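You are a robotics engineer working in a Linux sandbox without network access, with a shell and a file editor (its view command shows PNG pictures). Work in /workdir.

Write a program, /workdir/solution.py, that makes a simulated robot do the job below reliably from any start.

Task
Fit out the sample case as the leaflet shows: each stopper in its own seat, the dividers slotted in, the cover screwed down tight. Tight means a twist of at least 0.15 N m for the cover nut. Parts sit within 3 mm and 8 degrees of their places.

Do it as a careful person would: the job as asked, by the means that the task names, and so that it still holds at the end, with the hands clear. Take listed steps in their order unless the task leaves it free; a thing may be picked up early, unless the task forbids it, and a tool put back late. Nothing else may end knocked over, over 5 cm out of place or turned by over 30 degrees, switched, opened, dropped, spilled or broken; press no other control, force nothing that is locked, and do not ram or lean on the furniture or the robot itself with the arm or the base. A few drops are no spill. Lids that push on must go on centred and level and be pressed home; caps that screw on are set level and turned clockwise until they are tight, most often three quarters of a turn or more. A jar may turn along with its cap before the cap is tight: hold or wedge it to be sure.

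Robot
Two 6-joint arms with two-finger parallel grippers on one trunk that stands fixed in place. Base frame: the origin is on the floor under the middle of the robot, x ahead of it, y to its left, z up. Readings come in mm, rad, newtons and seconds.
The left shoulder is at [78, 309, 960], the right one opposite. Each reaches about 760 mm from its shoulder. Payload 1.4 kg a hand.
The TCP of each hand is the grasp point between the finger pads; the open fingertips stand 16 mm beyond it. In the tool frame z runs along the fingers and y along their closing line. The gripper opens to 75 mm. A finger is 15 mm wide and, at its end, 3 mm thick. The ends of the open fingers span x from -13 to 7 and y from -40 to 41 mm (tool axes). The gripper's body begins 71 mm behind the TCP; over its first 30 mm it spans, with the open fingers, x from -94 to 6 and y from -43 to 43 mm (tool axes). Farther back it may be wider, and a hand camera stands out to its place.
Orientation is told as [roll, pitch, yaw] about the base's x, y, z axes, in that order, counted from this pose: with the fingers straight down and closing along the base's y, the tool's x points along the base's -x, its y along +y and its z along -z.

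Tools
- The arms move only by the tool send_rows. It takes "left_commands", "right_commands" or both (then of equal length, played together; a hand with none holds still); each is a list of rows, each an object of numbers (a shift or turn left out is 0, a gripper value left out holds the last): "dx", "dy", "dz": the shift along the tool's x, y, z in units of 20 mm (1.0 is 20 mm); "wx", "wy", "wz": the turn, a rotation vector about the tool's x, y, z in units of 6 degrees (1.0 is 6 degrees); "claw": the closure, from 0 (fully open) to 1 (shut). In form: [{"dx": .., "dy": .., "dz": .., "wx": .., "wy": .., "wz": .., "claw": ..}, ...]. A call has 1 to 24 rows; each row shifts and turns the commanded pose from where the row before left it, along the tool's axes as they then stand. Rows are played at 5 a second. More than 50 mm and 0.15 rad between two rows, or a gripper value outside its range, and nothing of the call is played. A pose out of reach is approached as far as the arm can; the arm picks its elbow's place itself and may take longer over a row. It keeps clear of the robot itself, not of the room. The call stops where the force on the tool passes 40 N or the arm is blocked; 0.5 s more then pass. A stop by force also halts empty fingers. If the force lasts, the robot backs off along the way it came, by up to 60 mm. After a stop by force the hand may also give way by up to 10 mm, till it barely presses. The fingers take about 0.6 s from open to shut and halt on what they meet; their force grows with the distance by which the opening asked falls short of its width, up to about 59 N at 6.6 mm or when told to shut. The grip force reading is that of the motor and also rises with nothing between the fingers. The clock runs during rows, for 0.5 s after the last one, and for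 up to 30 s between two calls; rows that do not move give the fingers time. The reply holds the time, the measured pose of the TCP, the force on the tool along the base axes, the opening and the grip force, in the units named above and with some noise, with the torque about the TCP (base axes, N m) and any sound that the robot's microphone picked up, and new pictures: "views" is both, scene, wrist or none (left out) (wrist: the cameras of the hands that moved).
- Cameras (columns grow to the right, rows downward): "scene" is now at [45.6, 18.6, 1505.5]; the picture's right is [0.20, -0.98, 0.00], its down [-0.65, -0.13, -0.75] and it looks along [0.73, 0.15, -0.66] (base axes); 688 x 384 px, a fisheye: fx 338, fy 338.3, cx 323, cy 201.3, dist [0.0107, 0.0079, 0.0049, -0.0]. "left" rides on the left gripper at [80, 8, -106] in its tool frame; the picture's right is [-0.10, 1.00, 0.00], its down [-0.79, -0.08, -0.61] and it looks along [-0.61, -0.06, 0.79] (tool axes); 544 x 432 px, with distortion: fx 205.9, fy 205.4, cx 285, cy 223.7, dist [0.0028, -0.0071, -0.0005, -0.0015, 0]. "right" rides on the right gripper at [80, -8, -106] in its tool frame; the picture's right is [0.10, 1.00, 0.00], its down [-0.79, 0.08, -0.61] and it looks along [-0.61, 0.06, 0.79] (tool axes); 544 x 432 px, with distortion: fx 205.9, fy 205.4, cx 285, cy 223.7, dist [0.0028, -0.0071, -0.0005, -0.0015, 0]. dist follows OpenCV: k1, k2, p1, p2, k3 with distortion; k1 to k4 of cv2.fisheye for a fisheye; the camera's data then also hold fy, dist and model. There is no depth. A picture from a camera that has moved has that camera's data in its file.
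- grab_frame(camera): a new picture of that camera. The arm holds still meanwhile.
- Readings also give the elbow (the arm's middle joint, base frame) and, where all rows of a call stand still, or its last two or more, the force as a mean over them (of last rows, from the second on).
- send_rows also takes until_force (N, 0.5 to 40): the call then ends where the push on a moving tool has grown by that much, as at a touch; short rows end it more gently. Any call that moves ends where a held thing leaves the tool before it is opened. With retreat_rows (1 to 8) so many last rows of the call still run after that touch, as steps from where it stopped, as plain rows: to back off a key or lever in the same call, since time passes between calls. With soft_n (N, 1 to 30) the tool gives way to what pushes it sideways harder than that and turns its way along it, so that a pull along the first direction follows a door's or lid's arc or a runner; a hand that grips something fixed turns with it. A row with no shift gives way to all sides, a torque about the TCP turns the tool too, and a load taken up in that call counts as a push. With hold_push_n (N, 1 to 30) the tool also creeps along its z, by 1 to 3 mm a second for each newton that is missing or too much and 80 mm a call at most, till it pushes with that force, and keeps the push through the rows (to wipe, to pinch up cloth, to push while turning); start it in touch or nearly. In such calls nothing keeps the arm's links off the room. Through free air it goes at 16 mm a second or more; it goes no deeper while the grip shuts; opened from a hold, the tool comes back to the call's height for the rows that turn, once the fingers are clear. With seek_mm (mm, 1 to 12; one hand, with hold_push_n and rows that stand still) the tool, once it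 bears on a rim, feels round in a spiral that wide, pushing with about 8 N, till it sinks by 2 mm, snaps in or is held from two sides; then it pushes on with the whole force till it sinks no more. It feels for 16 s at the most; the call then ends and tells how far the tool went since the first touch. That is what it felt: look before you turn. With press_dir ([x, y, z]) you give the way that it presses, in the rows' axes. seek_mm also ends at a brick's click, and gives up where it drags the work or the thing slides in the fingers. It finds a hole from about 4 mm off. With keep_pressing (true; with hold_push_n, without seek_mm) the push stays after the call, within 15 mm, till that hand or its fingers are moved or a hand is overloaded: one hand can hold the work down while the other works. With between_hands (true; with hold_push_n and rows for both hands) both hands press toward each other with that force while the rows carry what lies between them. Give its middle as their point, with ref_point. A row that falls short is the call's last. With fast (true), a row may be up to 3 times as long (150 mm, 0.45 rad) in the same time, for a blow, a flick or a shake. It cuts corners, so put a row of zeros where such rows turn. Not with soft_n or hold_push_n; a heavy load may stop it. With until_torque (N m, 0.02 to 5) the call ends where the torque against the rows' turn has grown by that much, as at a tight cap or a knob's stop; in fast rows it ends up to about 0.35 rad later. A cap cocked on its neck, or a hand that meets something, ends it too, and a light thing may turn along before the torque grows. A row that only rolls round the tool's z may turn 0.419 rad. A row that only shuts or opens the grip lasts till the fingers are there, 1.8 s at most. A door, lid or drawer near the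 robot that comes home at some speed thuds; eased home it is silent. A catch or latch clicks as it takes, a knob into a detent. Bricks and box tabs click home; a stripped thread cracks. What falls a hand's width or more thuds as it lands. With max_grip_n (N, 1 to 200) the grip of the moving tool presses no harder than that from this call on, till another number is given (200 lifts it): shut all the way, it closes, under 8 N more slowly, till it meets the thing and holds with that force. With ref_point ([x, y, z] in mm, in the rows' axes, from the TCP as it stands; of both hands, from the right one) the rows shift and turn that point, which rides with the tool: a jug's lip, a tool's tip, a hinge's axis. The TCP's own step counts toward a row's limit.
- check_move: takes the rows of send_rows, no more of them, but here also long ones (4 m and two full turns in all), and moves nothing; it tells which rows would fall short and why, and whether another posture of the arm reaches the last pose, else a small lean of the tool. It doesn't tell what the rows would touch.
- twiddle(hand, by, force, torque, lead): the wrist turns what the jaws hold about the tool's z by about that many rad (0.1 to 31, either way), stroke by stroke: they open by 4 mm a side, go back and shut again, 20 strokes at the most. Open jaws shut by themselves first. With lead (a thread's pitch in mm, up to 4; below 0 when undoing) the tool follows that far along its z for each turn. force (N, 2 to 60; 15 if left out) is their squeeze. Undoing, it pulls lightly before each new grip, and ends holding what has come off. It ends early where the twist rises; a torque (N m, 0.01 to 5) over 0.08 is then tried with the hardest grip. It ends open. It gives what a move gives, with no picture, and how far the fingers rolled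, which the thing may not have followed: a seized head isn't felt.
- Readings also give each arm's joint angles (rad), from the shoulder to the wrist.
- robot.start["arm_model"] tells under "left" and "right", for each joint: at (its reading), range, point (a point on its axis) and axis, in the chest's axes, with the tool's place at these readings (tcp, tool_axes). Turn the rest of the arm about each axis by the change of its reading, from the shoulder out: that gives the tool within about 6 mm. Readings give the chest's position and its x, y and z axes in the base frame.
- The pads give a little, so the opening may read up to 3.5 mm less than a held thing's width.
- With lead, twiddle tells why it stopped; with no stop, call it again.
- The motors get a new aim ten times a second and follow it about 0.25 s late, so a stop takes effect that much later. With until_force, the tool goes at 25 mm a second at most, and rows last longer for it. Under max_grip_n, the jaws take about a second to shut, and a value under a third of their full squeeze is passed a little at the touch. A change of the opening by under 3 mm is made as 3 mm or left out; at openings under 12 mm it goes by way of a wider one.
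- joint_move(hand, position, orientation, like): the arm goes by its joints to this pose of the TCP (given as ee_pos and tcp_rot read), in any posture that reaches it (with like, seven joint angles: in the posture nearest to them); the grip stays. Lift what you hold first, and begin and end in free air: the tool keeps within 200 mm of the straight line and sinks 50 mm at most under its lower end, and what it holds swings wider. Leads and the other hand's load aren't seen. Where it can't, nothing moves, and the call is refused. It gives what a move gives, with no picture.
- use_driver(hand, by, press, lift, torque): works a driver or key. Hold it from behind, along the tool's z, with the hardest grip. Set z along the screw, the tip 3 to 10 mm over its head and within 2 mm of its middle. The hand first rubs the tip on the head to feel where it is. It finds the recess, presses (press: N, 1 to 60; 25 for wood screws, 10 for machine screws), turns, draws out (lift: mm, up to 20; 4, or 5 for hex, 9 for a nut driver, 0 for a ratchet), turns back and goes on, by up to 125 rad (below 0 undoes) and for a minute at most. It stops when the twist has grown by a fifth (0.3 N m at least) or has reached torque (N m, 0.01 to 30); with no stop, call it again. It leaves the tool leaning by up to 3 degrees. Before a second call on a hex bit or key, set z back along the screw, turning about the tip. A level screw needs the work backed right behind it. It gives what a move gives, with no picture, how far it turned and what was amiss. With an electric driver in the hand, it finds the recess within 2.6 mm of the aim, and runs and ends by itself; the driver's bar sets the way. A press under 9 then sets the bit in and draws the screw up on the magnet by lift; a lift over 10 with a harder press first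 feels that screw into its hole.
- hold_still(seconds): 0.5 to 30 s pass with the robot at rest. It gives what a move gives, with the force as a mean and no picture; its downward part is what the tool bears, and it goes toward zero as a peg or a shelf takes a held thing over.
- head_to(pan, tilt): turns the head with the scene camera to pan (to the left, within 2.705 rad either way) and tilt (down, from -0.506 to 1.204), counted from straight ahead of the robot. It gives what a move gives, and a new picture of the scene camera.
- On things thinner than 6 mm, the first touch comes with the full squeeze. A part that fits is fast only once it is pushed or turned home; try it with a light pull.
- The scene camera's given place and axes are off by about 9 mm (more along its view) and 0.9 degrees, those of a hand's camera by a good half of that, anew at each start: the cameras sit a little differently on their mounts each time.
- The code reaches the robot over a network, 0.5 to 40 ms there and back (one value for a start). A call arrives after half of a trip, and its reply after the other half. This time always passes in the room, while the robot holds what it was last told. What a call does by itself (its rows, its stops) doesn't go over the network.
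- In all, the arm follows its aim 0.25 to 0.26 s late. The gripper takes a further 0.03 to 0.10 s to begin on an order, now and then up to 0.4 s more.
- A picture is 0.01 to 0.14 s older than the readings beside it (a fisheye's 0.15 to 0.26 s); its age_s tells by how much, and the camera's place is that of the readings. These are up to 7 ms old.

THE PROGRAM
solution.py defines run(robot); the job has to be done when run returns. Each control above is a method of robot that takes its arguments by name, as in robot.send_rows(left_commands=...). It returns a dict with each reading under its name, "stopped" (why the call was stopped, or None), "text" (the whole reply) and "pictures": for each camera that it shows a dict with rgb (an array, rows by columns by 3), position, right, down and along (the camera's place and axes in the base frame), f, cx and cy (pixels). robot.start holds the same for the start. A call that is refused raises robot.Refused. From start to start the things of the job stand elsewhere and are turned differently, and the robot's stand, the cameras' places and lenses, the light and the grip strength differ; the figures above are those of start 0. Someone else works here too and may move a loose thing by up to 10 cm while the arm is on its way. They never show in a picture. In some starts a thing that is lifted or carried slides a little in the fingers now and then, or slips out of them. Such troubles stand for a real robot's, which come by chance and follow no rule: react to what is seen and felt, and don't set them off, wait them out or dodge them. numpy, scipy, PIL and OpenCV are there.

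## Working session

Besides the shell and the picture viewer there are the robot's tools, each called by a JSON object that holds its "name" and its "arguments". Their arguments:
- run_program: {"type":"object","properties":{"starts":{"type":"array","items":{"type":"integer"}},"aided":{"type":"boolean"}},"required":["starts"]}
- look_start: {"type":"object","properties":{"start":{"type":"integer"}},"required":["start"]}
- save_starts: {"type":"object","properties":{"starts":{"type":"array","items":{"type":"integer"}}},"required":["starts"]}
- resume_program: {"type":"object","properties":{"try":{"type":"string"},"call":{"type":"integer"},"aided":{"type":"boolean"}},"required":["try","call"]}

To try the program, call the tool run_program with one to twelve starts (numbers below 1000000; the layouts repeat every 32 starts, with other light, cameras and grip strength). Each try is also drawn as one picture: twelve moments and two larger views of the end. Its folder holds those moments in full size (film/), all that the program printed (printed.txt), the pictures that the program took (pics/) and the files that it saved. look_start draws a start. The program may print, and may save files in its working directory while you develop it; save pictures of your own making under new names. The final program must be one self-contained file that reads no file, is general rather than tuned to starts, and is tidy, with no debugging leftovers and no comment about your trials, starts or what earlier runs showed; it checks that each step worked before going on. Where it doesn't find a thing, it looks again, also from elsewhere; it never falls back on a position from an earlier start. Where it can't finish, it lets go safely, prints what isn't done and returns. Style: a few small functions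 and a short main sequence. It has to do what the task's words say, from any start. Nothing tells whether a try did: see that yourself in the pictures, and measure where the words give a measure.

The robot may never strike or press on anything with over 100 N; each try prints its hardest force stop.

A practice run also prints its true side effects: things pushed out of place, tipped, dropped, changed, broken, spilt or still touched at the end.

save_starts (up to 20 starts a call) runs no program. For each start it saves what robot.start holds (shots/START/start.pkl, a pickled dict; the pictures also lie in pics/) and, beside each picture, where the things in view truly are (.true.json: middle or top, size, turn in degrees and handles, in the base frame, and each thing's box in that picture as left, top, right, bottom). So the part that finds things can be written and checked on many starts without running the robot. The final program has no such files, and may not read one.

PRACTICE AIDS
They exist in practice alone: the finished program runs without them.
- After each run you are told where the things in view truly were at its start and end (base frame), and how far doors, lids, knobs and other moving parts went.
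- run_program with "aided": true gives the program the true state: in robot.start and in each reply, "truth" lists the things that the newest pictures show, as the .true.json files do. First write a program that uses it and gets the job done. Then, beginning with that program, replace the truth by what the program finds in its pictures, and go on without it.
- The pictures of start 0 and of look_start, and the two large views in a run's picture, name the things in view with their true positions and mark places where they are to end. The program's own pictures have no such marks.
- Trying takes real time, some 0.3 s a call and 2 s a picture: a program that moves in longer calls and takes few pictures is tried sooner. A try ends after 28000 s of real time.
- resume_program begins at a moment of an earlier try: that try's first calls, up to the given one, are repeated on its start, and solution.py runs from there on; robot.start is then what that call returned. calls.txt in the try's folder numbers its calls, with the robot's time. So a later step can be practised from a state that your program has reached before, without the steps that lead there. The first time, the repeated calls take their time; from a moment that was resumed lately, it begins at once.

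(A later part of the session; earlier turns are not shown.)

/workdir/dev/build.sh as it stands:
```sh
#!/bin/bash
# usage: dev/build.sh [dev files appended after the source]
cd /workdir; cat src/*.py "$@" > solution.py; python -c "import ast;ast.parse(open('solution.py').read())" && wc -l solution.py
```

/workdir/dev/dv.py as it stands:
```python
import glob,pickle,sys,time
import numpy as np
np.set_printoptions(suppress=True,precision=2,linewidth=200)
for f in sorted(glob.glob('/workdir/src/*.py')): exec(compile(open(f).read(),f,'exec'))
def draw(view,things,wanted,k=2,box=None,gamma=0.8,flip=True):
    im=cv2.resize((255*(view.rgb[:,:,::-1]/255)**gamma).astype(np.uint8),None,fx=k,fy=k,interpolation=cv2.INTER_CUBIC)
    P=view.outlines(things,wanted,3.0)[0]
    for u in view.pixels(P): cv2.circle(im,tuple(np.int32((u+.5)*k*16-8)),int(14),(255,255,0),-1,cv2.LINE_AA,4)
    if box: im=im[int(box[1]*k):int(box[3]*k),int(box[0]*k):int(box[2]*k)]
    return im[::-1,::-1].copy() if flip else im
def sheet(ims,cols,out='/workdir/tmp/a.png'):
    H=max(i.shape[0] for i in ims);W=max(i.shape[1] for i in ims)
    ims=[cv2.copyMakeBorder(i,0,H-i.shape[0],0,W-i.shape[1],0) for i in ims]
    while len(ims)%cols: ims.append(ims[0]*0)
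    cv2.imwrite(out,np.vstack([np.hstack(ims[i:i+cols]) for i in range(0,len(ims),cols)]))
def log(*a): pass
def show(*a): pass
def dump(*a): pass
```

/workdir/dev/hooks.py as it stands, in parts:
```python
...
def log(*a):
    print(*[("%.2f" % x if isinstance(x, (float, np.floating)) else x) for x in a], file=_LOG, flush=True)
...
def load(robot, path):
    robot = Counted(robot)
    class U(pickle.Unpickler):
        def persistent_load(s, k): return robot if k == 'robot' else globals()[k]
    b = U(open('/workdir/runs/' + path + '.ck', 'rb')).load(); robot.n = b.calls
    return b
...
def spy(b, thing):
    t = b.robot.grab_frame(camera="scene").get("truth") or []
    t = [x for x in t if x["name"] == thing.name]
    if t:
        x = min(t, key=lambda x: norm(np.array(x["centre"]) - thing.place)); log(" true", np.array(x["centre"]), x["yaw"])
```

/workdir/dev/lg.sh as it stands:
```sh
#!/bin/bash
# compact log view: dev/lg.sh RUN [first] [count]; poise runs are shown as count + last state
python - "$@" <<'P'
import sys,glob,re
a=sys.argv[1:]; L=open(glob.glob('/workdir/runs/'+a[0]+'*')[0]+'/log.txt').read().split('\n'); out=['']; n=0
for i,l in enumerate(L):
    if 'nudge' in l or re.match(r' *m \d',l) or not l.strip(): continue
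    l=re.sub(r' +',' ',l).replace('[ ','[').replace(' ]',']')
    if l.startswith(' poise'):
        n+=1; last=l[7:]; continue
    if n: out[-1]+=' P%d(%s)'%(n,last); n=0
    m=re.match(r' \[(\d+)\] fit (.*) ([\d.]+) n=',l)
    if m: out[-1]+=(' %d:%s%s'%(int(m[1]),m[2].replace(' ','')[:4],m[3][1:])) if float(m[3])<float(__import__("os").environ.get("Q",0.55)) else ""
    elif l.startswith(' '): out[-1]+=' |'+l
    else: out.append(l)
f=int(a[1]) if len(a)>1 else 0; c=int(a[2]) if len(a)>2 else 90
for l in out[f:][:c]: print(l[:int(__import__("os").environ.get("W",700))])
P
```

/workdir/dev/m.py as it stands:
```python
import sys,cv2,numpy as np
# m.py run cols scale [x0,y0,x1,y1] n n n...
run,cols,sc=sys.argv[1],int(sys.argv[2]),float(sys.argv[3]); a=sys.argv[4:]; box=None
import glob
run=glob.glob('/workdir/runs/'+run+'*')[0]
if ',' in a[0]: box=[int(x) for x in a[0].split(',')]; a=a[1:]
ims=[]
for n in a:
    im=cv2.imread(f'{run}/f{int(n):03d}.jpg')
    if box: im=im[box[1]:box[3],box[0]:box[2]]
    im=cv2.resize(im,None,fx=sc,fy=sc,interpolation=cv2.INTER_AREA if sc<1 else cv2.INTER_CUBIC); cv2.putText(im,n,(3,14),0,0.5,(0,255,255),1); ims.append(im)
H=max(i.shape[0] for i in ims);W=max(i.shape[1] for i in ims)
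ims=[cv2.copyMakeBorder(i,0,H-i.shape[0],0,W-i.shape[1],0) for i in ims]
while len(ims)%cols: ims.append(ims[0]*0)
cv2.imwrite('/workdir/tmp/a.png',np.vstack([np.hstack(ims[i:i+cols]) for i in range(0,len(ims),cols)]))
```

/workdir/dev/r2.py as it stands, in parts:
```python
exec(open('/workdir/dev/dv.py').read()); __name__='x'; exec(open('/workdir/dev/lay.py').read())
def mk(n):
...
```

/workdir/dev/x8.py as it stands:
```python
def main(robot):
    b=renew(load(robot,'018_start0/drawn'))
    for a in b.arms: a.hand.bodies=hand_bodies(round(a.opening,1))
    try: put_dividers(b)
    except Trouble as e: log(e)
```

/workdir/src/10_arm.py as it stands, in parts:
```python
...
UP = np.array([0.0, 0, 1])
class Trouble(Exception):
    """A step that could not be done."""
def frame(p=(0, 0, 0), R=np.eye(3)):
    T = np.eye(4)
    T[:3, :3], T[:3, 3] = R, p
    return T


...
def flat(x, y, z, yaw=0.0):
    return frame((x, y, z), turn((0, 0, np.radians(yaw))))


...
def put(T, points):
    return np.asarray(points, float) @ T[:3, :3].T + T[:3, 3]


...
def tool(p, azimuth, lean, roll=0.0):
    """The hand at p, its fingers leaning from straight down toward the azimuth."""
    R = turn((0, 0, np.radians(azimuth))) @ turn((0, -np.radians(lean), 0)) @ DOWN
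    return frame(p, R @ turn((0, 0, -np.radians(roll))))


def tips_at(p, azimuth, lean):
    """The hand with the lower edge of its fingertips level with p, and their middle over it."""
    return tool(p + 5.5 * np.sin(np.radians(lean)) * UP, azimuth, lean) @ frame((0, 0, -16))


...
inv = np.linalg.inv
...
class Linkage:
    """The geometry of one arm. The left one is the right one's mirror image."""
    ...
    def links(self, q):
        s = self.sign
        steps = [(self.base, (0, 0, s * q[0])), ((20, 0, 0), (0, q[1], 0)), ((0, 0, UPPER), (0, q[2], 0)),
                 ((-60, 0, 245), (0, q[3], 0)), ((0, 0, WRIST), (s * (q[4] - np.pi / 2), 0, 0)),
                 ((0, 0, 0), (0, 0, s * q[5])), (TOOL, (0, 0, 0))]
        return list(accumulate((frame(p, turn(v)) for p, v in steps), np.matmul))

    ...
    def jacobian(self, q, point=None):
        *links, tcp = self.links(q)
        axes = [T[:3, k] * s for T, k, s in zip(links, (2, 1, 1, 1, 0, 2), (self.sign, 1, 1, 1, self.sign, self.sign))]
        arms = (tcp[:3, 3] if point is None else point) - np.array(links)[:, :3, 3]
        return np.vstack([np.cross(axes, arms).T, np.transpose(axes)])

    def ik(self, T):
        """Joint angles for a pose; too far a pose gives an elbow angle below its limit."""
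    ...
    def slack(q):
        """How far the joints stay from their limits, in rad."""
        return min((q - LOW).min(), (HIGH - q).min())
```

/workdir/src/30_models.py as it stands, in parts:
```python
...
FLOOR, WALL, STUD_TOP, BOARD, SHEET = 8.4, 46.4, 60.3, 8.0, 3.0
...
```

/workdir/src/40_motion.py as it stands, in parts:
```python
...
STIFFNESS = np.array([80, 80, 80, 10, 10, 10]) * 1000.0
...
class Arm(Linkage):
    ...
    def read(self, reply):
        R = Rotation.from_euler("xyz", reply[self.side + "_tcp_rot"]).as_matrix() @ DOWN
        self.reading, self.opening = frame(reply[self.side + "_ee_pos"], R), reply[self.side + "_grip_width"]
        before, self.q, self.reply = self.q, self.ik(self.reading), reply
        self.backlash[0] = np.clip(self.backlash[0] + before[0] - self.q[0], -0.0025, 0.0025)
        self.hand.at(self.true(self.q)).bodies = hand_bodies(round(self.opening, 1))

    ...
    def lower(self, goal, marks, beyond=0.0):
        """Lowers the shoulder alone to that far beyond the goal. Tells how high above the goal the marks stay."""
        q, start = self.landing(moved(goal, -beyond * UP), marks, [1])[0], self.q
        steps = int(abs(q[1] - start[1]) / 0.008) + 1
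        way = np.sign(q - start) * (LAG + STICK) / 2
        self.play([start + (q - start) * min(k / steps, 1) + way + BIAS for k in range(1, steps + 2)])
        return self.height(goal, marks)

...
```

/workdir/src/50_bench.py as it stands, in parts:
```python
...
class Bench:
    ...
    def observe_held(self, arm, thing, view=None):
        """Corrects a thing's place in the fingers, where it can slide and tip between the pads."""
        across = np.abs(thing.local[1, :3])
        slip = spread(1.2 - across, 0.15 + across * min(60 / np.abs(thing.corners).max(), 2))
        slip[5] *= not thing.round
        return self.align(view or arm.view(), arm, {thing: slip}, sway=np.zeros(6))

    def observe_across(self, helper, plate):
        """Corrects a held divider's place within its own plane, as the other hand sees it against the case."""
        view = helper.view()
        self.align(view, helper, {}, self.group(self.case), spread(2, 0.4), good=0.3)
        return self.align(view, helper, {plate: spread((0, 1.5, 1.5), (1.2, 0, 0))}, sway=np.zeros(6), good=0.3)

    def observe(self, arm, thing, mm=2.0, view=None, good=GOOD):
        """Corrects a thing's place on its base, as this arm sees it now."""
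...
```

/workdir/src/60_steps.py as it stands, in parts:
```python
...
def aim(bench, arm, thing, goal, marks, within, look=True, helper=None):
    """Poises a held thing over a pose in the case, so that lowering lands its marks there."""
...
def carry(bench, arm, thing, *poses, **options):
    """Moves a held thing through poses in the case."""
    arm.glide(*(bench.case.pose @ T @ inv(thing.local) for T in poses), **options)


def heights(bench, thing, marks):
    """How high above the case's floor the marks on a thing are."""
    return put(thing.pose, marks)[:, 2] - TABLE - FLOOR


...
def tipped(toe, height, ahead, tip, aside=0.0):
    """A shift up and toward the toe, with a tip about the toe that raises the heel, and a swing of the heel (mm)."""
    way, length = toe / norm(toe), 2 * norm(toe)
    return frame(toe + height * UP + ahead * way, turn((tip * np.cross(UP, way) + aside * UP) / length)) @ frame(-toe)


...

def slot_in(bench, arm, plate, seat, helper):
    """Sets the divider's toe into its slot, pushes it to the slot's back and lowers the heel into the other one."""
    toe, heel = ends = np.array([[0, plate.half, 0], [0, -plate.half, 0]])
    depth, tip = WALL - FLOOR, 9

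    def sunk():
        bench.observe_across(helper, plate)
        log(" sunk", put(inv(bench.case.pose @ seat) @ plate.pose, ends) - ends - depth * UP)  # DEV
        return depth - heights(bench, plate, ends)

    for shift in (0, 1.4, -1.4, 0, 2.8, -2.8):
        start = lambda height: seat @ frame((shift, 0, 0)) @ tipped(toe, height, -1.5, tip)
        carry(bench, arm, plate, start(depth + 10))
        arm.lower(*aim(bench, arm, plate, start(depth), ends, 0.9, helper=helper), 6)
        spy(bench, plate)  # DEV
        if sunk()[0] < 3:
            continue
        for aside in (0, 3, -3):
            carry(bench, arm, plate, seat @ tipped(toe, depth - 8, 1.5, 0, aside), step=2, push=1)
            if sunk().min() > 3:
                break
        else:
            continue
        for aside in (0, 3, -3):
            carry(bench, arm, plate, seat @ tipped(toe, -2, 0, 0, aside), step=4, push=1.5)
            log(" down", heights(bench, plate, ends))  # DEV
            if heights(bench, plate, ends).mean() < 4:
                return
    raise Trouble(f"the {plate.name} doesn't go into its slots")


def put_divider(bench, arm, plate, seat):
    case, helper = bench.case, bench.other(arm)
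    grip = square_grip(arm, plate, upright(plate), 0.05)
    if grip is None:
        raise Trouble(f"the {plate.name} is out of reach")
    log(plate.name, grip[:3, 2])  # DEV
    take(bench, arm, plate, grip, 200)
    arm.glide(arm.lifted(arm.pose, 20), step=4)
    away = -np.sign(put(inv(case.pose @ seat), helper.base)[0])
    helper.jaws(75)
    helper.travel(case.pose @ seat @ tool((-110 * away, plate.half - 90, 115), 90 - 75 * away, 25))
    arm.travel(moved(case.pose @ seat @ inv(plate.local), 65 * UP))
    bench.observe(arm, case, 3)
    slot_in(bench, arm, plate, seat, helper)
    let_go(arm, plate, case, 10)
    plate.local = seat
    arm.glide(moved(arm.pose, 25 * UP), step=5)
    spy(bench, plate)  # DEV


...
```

View /workdir/tmp/a.png

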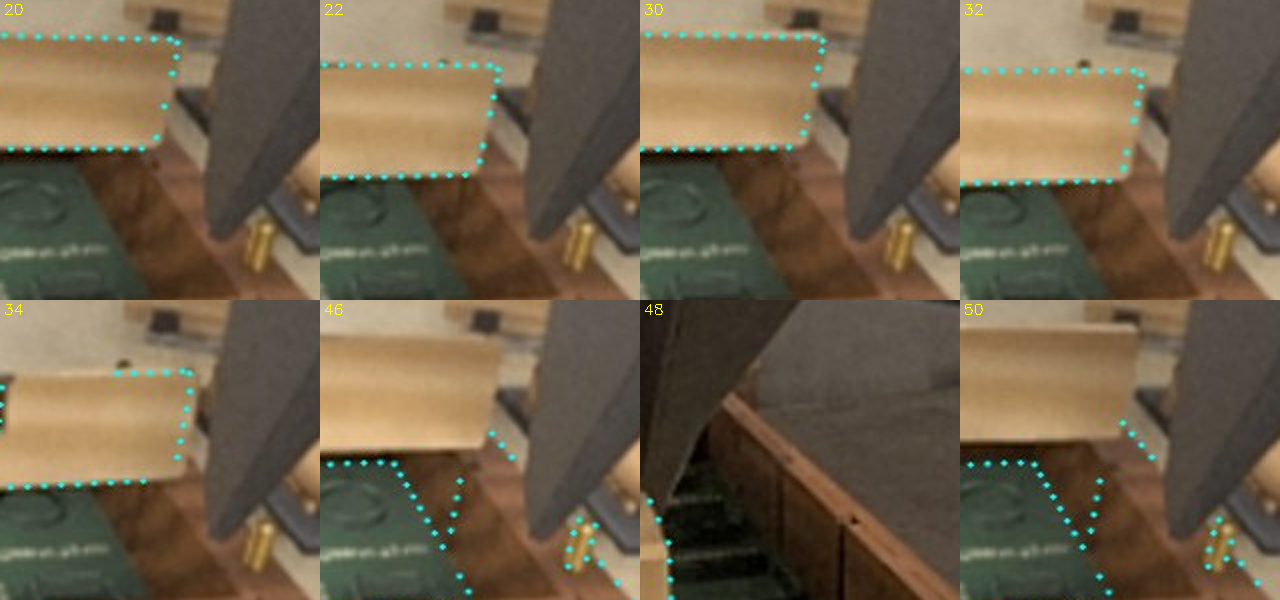

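```bash
cd /workdir && python - <<'E'
s=open('src/60_steps.py').read()
a=s.index('def slot_in'); b=s.index('def put_divider(')
new='''def slot_in(bench, arm, plate, seat, helper):
    """Sets the divider's heel into its slot, draws it to the slot's back and sweeps the toe over the other slot."""
    heel, toe = ends = np.array([[0, -plate.half, 0], [0, plate.half, 0]])
    depth, tip = WALL - FLOOR, 12

    def sunk():
        bench.observe_across(helper, plate)
        log(" sunk", *(put(inv(bench.case.pose @ seat) @ plate.pose, ends) - ends - depth * UP).round(1))  # DEV
        return depth - heights(bench, plate, ends)

    for shift in (0, 1.5, -1.5, 0, 3, -3):
        start = lambda height: seat @ frame((shift, 0, 0)) @ tipped(heel, height, -1.5, tip)
        carry(bench, arm, plate, start(depth + 9))
        arm.lower(*aim(bench, arm, plate, start(depth - 1), [heel, heel + (0, 70, 0)], 0.7, helper=helper), 5)
        spy(bench, plate)  # DEV
        if sunk()[0] < 2.5:
            continue
        carry(bench, arm, plate, seat @ tipped(heel, depth - 7, 2, tip), step=1.5)
        sunk()  # DEV
        for aside in (0, 5, -5, 10, -10):
            carry(bench, arm, plate, seat @ tipped(heel, depth - 7, 2, -3, aside), step=2)
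            if sunk().min() > 4:
                break
        else:
            continue
        bench.observe(arm, bench.case, good=0.3)
        for aside in (0, 3, -3):
            carry(bench, arm, plate, seat @ tipped(heel, -2, 0, 0, aside), step=4, push=1.5)
            if sunk().min() > depth - 4:
                return
    raise Trouble(f"the {plate.name} doesn't go into its slots")


'''
s=s[:a]+new+s[b:]
s=s.replace("tool((-110 * away, plate.half - 90, 115), 90 - 75 * away, 25)","tool((-105 * away, plate.half / 2 - 40, 92), 90 - 78 * away, 28)")
open('src/60_steps.py','w').write(s)
s=open('src/50_bench.py').read()
s=s.replace("0.15 + across * min(60","0.3 + across * min(60")
open('src/50_bench.py','w').write(s)
E
dev/build.sh dev/hooks.py dev/x8.py
```

```text
1449 solution.py
```

{"name": "resume_program", "arguments": {"try": "018_start0", "call": 171, "aided": true}}

```text
start 0: the program ran to its end; ended at 577 s after 327 calls; force stops 0; side effects: show cross is still touched; picture: runs/032_start0/film.png
truly, at the start (base frame, mm): sample case middle [582.0, 12.0, 770.0], turned -90.0 degrees; long wine cork middle [457.0, -399.0, 760.0], turned -95.0 degrees; natural wine cork middle [470.0, -246.0, 760.0], turned -95.0 degrees; fat sparkling cork middle [452.0, -450.0, 763.0], turned -95.0 degrees; dark granule cork middle [465.0, -297.0, 759.0], turned -95.0 degrees; short wine cork middle [461.0, -348.0, 759.0], turned -95.0 degrees; plastic-top stopper middle [533.0, -354.0, 764.0], turned -95.0 degrees; wood-top stopper middle [524.0, -456.0, 765.0], turned -95.0 degrees; jar bung middle [542.0, -253.0, 760.0], turned -95.0 degrees; metal-top stopper middle [537.0, -303.0, 764.0], turned -95.0 degrees; tapered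 flask cork middle [528.0, -405.0, 764.0], turned -95.0 degrees; long divider middle [705.0, -27.0, 766.0], turned -88.0 degrees; short divider middle [642.0, -307.0, 766.0], turned -118.0 degrees; short divider middle [673.0, -324.0, 766.0], turned -118.0 degrees; short divider middle [705.0, -341.0, 766.0], turned -118.0 degrees; short divider middle [737.0, -358.0, 766.0], turned -118.0 degrees
truly, at the end (base frame, mm): sample case middle [445.0, -2.0, 770.0], turned -93.0 degrees; long wine cork middle [457.0, -399.0, 760.0], turned -95.0 degrees; natural wine cork middle [470.0, -246.0, 760.0], turned -95.0 degrees; fat sparkling cork middle [452.0, -450.0, 763.0], turned -95.0 degrees; dark granule cork middle [465.0, -297.0, 759.0], turned -95.0 degrees; short wine cork middle [461.0, -348.0, 759.0], turned -95.0 degrees; plastic-top stopper middle [533.0, -354.0, 764.0], turned -95.0 degrees; wood-top stopper middle [524.0, -456.0, 765.0], turned -95.0 degrees; jar bung middle [542.0, -253.0, 760.0], turned -95.0 degrees; metal-top stopper middle [537.0, -303.0, 764.0], turned -95.0 degrees; tapered flask cork middle [528.0, -405.0, 764.0], turned -95.0 degrees; long divider middle [445.0, -1.0, 766.0], turned -93.0 degrees; short divider middle [659.0, -285.0, 766.0], turned -148.0 degrees; short divider middle [677.0, -316.0, 766.0], turned -147.0 degrees; short divider middle [697.0, -346.0, 766.0], turned -147.0 degrees; short divider middle [463.0, 91.0, 813.0], turned 176.0 degrees
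```

```bash
cd /workdir && W=900 Q=0.4 dev/lg.sh 032
```

```text
 | rack [704.8 -15.37 740.] 2.75 [-0. 0.25 8.] [-2.81 0. 179.98] | true [705. -27. 766.] -88.00
hook left 64.19 [-0.34 0.73 -0.59] 42 [-62.58 -13.27 0.] P2(0.32 0.96 h 23.7) 3:long.00 | off [-2.52 0.58 3.95] 4:long.00 | off [-1.53 5.35 -9.94] | rack [692.35 -16.86 740.] 20.68 [0.02 1.3 8.] [-5.76 0. 179.91] | true [691. -29. 766.] -70.00
long divider [-0.04 0.72 -0.69] P3(0.77 0.65 h -0.7) | gripped 3.10 [0.94 1.85 0.12] P5(0.29 0.62 h 5.7) P15(0.27 1.08 h 6.6) P4(0.34 0.14 h 7.6) P5(0.26 0.35 h 5.3) | true [437. -5. 807.] -93.00 | sunk [2.4 3. -5.6] [2. 2.7 6.4] | sunk [1.8 3.2 -5.7] [4.9 2.9 6.9] | sunk [1.4 2.2 -7.1] [2.7 2.2 -3.4] | sunk [1.4 2.2 -7.3] [-1.6 2.1 -4.4] 39:long.05 | sunk [-0.3 8.3 -36.2] [3.9 6.2 -0.7] | sunk [-0.1 8.4 -36.6] [-0.3 6.4 -2.4] 44:long.15 | sunk [-0.2 8.9 -36.7] [2.5 6.7 -0.4] P3(0.45 0.50 h 6.6) | true [440. -3. 806.] -93.00 | sunk [1.4 2.5 -6.1] [1.9 2.3 7.] | sunk [0.6 1.6 -9.6] [1.5 1.3 2.5] | sunk [0.8 -0.1 -8.7] [0.7 -0.2 -3.2] | sunk [1. 2.4 -9.1] [-2.3 2.3 -3.2] | sunk [-0.5 -0.2 -5.5] [0.1 -0.2 -2.2] | sunk [0.7 -0.4 -8.] [-5.9 -0.4 -11.] | sunk [1.5 -0.4 -37.] [-1. -0.5 -38.1] | true [442. -2. 766.] -92.00
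fork 0 [689.62 -319.04 740.] -26.86 P3(0.06 1.89 h 16.7) | turned [692.29 -322.25 740.] -27.44 3.30 [0. -0.84 0.] | dragged 21 [690.27 -321.91 740.] -57.05 [689.62 -319.04 740.] -58.86
short divider [0. 0.72 -0.69] 76:shor.34 P16(1.54 1.50 h -2.8) P16(0.14 1.21 h -3.5) P4(0.43 0.84 h 0.4) | gripped 3.10 [-0.54 -0.6 -0.29] P7(0.44 0.23 h 4.2) P3(0.29 0.33 h 4.2) | true [446. 88. 810.] 178.00 | sunk [0. 1.7 -0.6] [-0.1 1.2 11.4] P16(1.13 0.52 h 4.5) 107:shor.39 108:shor.38 | true [446. 87. 805.] 178.00 | sunk [1.2 2. -6.5] [1.1 1.4 6.6] | sunk [0.4 0.4 -6.5] [0.9 -0.2 6.3] 116:case.20 117:case.20 118:shor.20 119:shor.21 | sunk [0.7 -5.9 -1.2] [-0.7 -5.9 -2.6] 120:case.18 121:case.18 122:shor.23 | sunk [1. -15.1 1.2] [-2.1 -15.2 -2.] 124:case.19 125:case.19 126:shor.17 127:shor.27 | sunk [0.4 -12.6 0.1] [0.9 -12.6 -4.2] 128:case.11 129:case.11 130:shor.00 131:shor.25 | sunk [0. -6.8 -3.8] [-7.1 -7. -4.8] 132:case.22 133:case.22 134:shor.22 | sunk [-3. -15.9 5.] [1.6 -16.1 -0.6] 136:shor.37 140:shor.32 141:shor.39 P8(0.41 0.38 h 5.6) 146:shor.32 147:shor.35 P3(0.39 0.72 h 
the short divider doesn't go into its slots
```

```bash
cd /workdir; W=4000 Q=0.0 dev/lg.sh 032 4 1 | cut -c560-2600; python dev/m.py 032 3 0.55 150,200,940,760 111 115 116 119 121 129
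```

```text
41 0.38 h 5.6) P3(0.39 0.72 h 4.9) P10(0.44 0.19 h 7.8) | true [464. 89. 813.] 176.00 | sunk [-2. 3.1 0.7] [-0.3 2.5 13.9] P7(0.29 0.34 h 5.1) P2(0.34 0.20 h 4.9) | true [463. 88. 814.] 176.00 | sunk [-1. 2.7 1.7] [-0.4 2.1 14.4] P8(0.35 0.68 h 6.7) | true [461. 84. 810.] 176.00 | sunk [4.1 1.2 -1.8] [4.2 0.7 10.4] P10(0.43 0.78 h 4.6) P7(0.48 0.75 h 5.2) | true [463. 91. 813.] 176.00 | sunk [-4.2 2.6 2.6] [-3.4 2.3 12.6]
```

View /workdir/tmp/a.png

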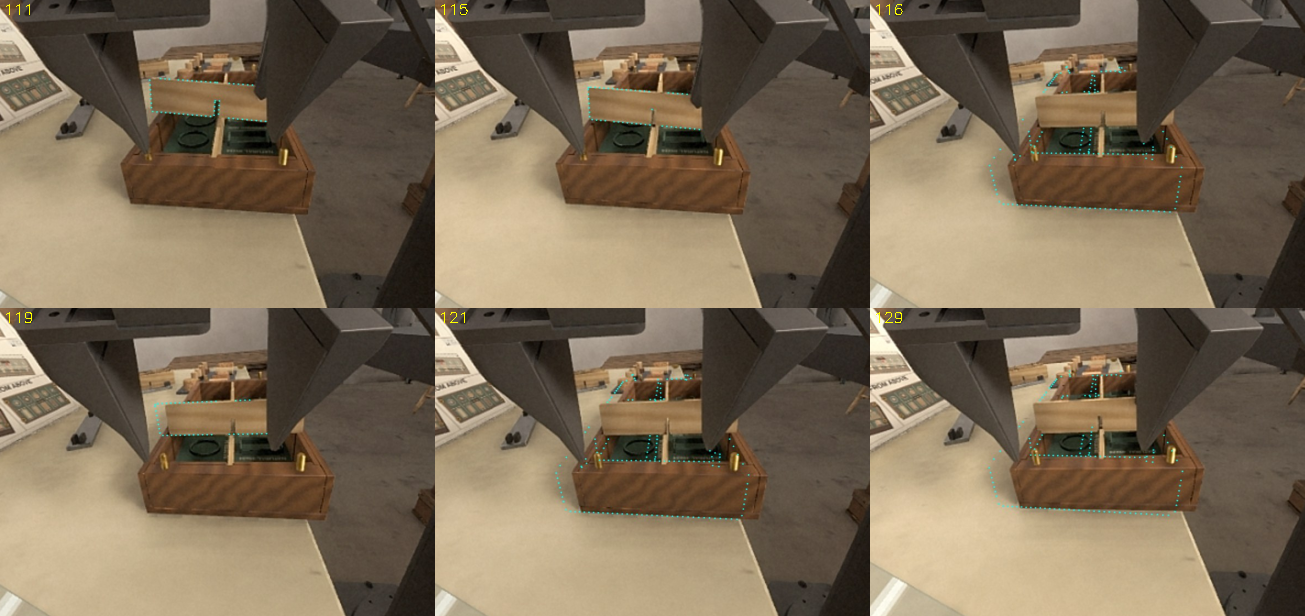

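```bash
cd /workdir && ls runs/032_start0/pics | tail -4; ls runs/032_start0 | grep -v -E "^(f|d)[0-9]" | head; sed -n '405,425p' runs/032_start0/calls.txt | cut -c1-260; python dev/m.py 032 3 0.5 150,200,940,760 125 133 137 139 143 150
```

```text
538_scene.json
538_scene.png
539_left.json
539_left.png
calls.txt
film
film.png
log.txt
pics
printed.txt
solution.py
405 493.9 s grab_frame
406 496.8 s send_rows
407 496.8 s grab_frame
408 500.3 s send_rows
409 500.3 s grab_frame
410 505.2 s send_rows
411 505.2 s grab_frame
412 506.9 s send_rows
413 507.0 s grab_frame
414 507.3 s grab_frame
415 508.7 s send_rows
416 509.8 s send_rows
417 511.1 s send_rows
418 512.2 s send_rows
419 513.4 s send_rows
420 514.6 s send_rows
421 515.7 s send_rows
422 515.7 s grab_frame
423 516.0 s grab_frame
424 517.4 s send_rows
425 518.5 s send_rows
```

View /workdir/tmp/a.png

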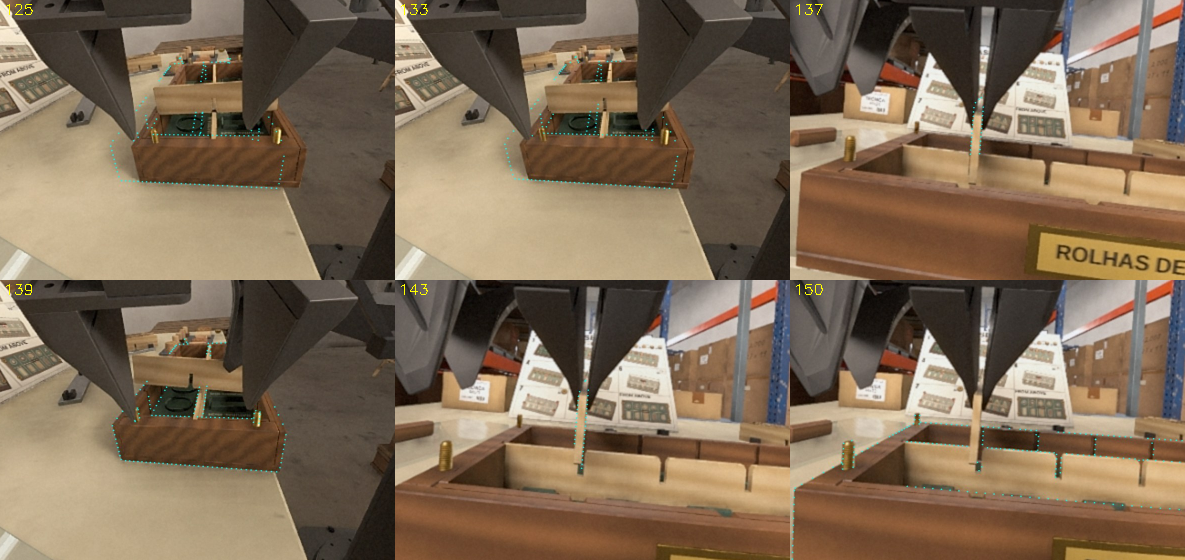

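```bash
cd /workdir && cat > tmp/q.py <<'E'
exec(open('/workdir/dev/dv.py').read())
R=Linkage('right'); heel=np.array([0,-71.5,0]); G=tips_at((0,-40,24),90,46); seat=flat(442,88,748.4,-92)
for h,a,t,s in ((31,2,12,0),(31,2,4,0),(31,2,-3,0),(31,2,-3,5),(31,2,-3,-5)):
    T=seat@tipped(heel,h,a,t,s)@G; q=R.ik(T); print(q.round(3),R.slack(q).round(2),R.links(q)[3][:3,3],R.links(q)[4][:3,3])
J=R.jacobian(q,put(seat,(0,0,31)))[:3]; print(J); C=J@np.diag(1/STIFFNESS)@J.T; print(C)
E
python tmp/q.py; python - <<'E'
import json,glob,numpy as np
for f in sorted(glob.glob('/workdir/runs/032_start0/pics/*_right.json'))[-22:-8]:
    d=json.load(open(f)); print(f[-14:],np.round(d['position'],1),np.round(d['along'],3))
E
```

```text
[1.05 0.75 1.6  0.27 2.33 0.88] 0.74 [ 266.1    61.68 1023.43] [284.24  93.51 959.14]
[1.03 0.76 1.55 0.34 2.27 0.89] 0.8 [ 276.72   63.49 1029.02] [294.41  93.15 963.57]
[1.02 0.78 1.51 0.4  2.23 0.89] 0.84 [ 286.26   65.01 1033.34] [303.51  92.84 966.98]
[1.01 0.77 1.53 0.36 2.21 0.85] 0.86 [ 285.25   61.27 1032.48] [303.47  90.49 966.98]
[1.02 0.79 1.48 0.44 2.25 0.94] 0.83 [ 287.39   68.83 1034.2 ] [303.63  95.18 966.98]
[[-388.    -94.78 -192.45 -133.71  142.03    4.18]
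 [ 382.   -153.73 -312.16 -216.89 -147.29   33.66]
 [   0.   -510.75 -323.51  -97.46  110.41    1.8 ]]
[[ 6.26 -0.1   4.26]
 [-0.1  10.32  2.74]
 [ 4.26  2.74  6.74]]
345_right.json [ 573.2 -482.   829.8] [ 0.822  0.562 -0.092]
347_right.json [ 576.5 -481.   815.3] [ 0.814  0.573 -0.097]
365_right.json [ 572.2 -474.7  802.4] [ 0.816  0.57  -0.097]
383_right.json [ 572.6 -479.2  802.5] [ 0.812  0.577 -0.091]
396_right.json [265.5  86.5 869. ] [ 0.989  0.03  -0.144]
398_right.json [265.5  86.3 843.5] [ 0.998  0.009 -0.067]
406_right.json [263.8  91.9 837.7] [ 0.999  0.011 -0.05 ]
411_right.json [265.3  91.8 837.8] [ 0.999  0.008 -0.047]
417_right.json [265.1  89.1 841.1] [ 0.999  0.004 -0.048]
435_right.json [264.  91. 837.] [ 0.999  0.011 -0.038]
453_right.json [278.6  89.1 832.7] [ 0.999  0.007 -0.048]
463_right.json [289.9  95.3 838.3] [ 1.    -0.011 -0.031]
467_right.json [286.9  96.3 840.3] [ 0.999 -0.009 -0.047]
478_right.json [283.1  98.6 842.9] [ 0.999 -0.019 -0.045]
```

```bash
cd /workdir && ls && wc -l src/*.py dev/*.py
```

```text
dev
pics
runs
shots
solution.py
src
start0
tmp
   113 src/10_arm.py
   315 src/20_vision.py
   131 src/30_models.py
   185 src/40_motion.py
   174 src/50_bench.py
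   453 src/60_steps.py
    82 dev/ba.py
    42 dev/base.py
    38 dev/cal.py
    18 dev/dv.py
    24 dev/e1.py
    46 dev/e2.py
    24 dev/e3.py
    26 dev/e4.py
    52 dev/e5.py
    31 dev/e6.py
    46 dev/e7.py
    73 dev/hooks.py
    34 dev/kin.py
    19 dev/lay.py
    15 dev/m.py
    14 dev/mont.py
   152 dev/old_arm.py
    19 dev/r1.py
    21 dev/r2.py
    10 dev/r3.py
    18 dev/vis.py
    11 dev/x1.py
    16 dev/x10.py
    12 dev/x2.py
     8 dev/x3.py
    13 dev/x4.py
     6 dev/x5.py
     6 dev/x6.py
    26 dev/x7.py
     5 dev/x8.py
    13 dev/x9.py
    12 dev/zoom.py
  2303 total
```

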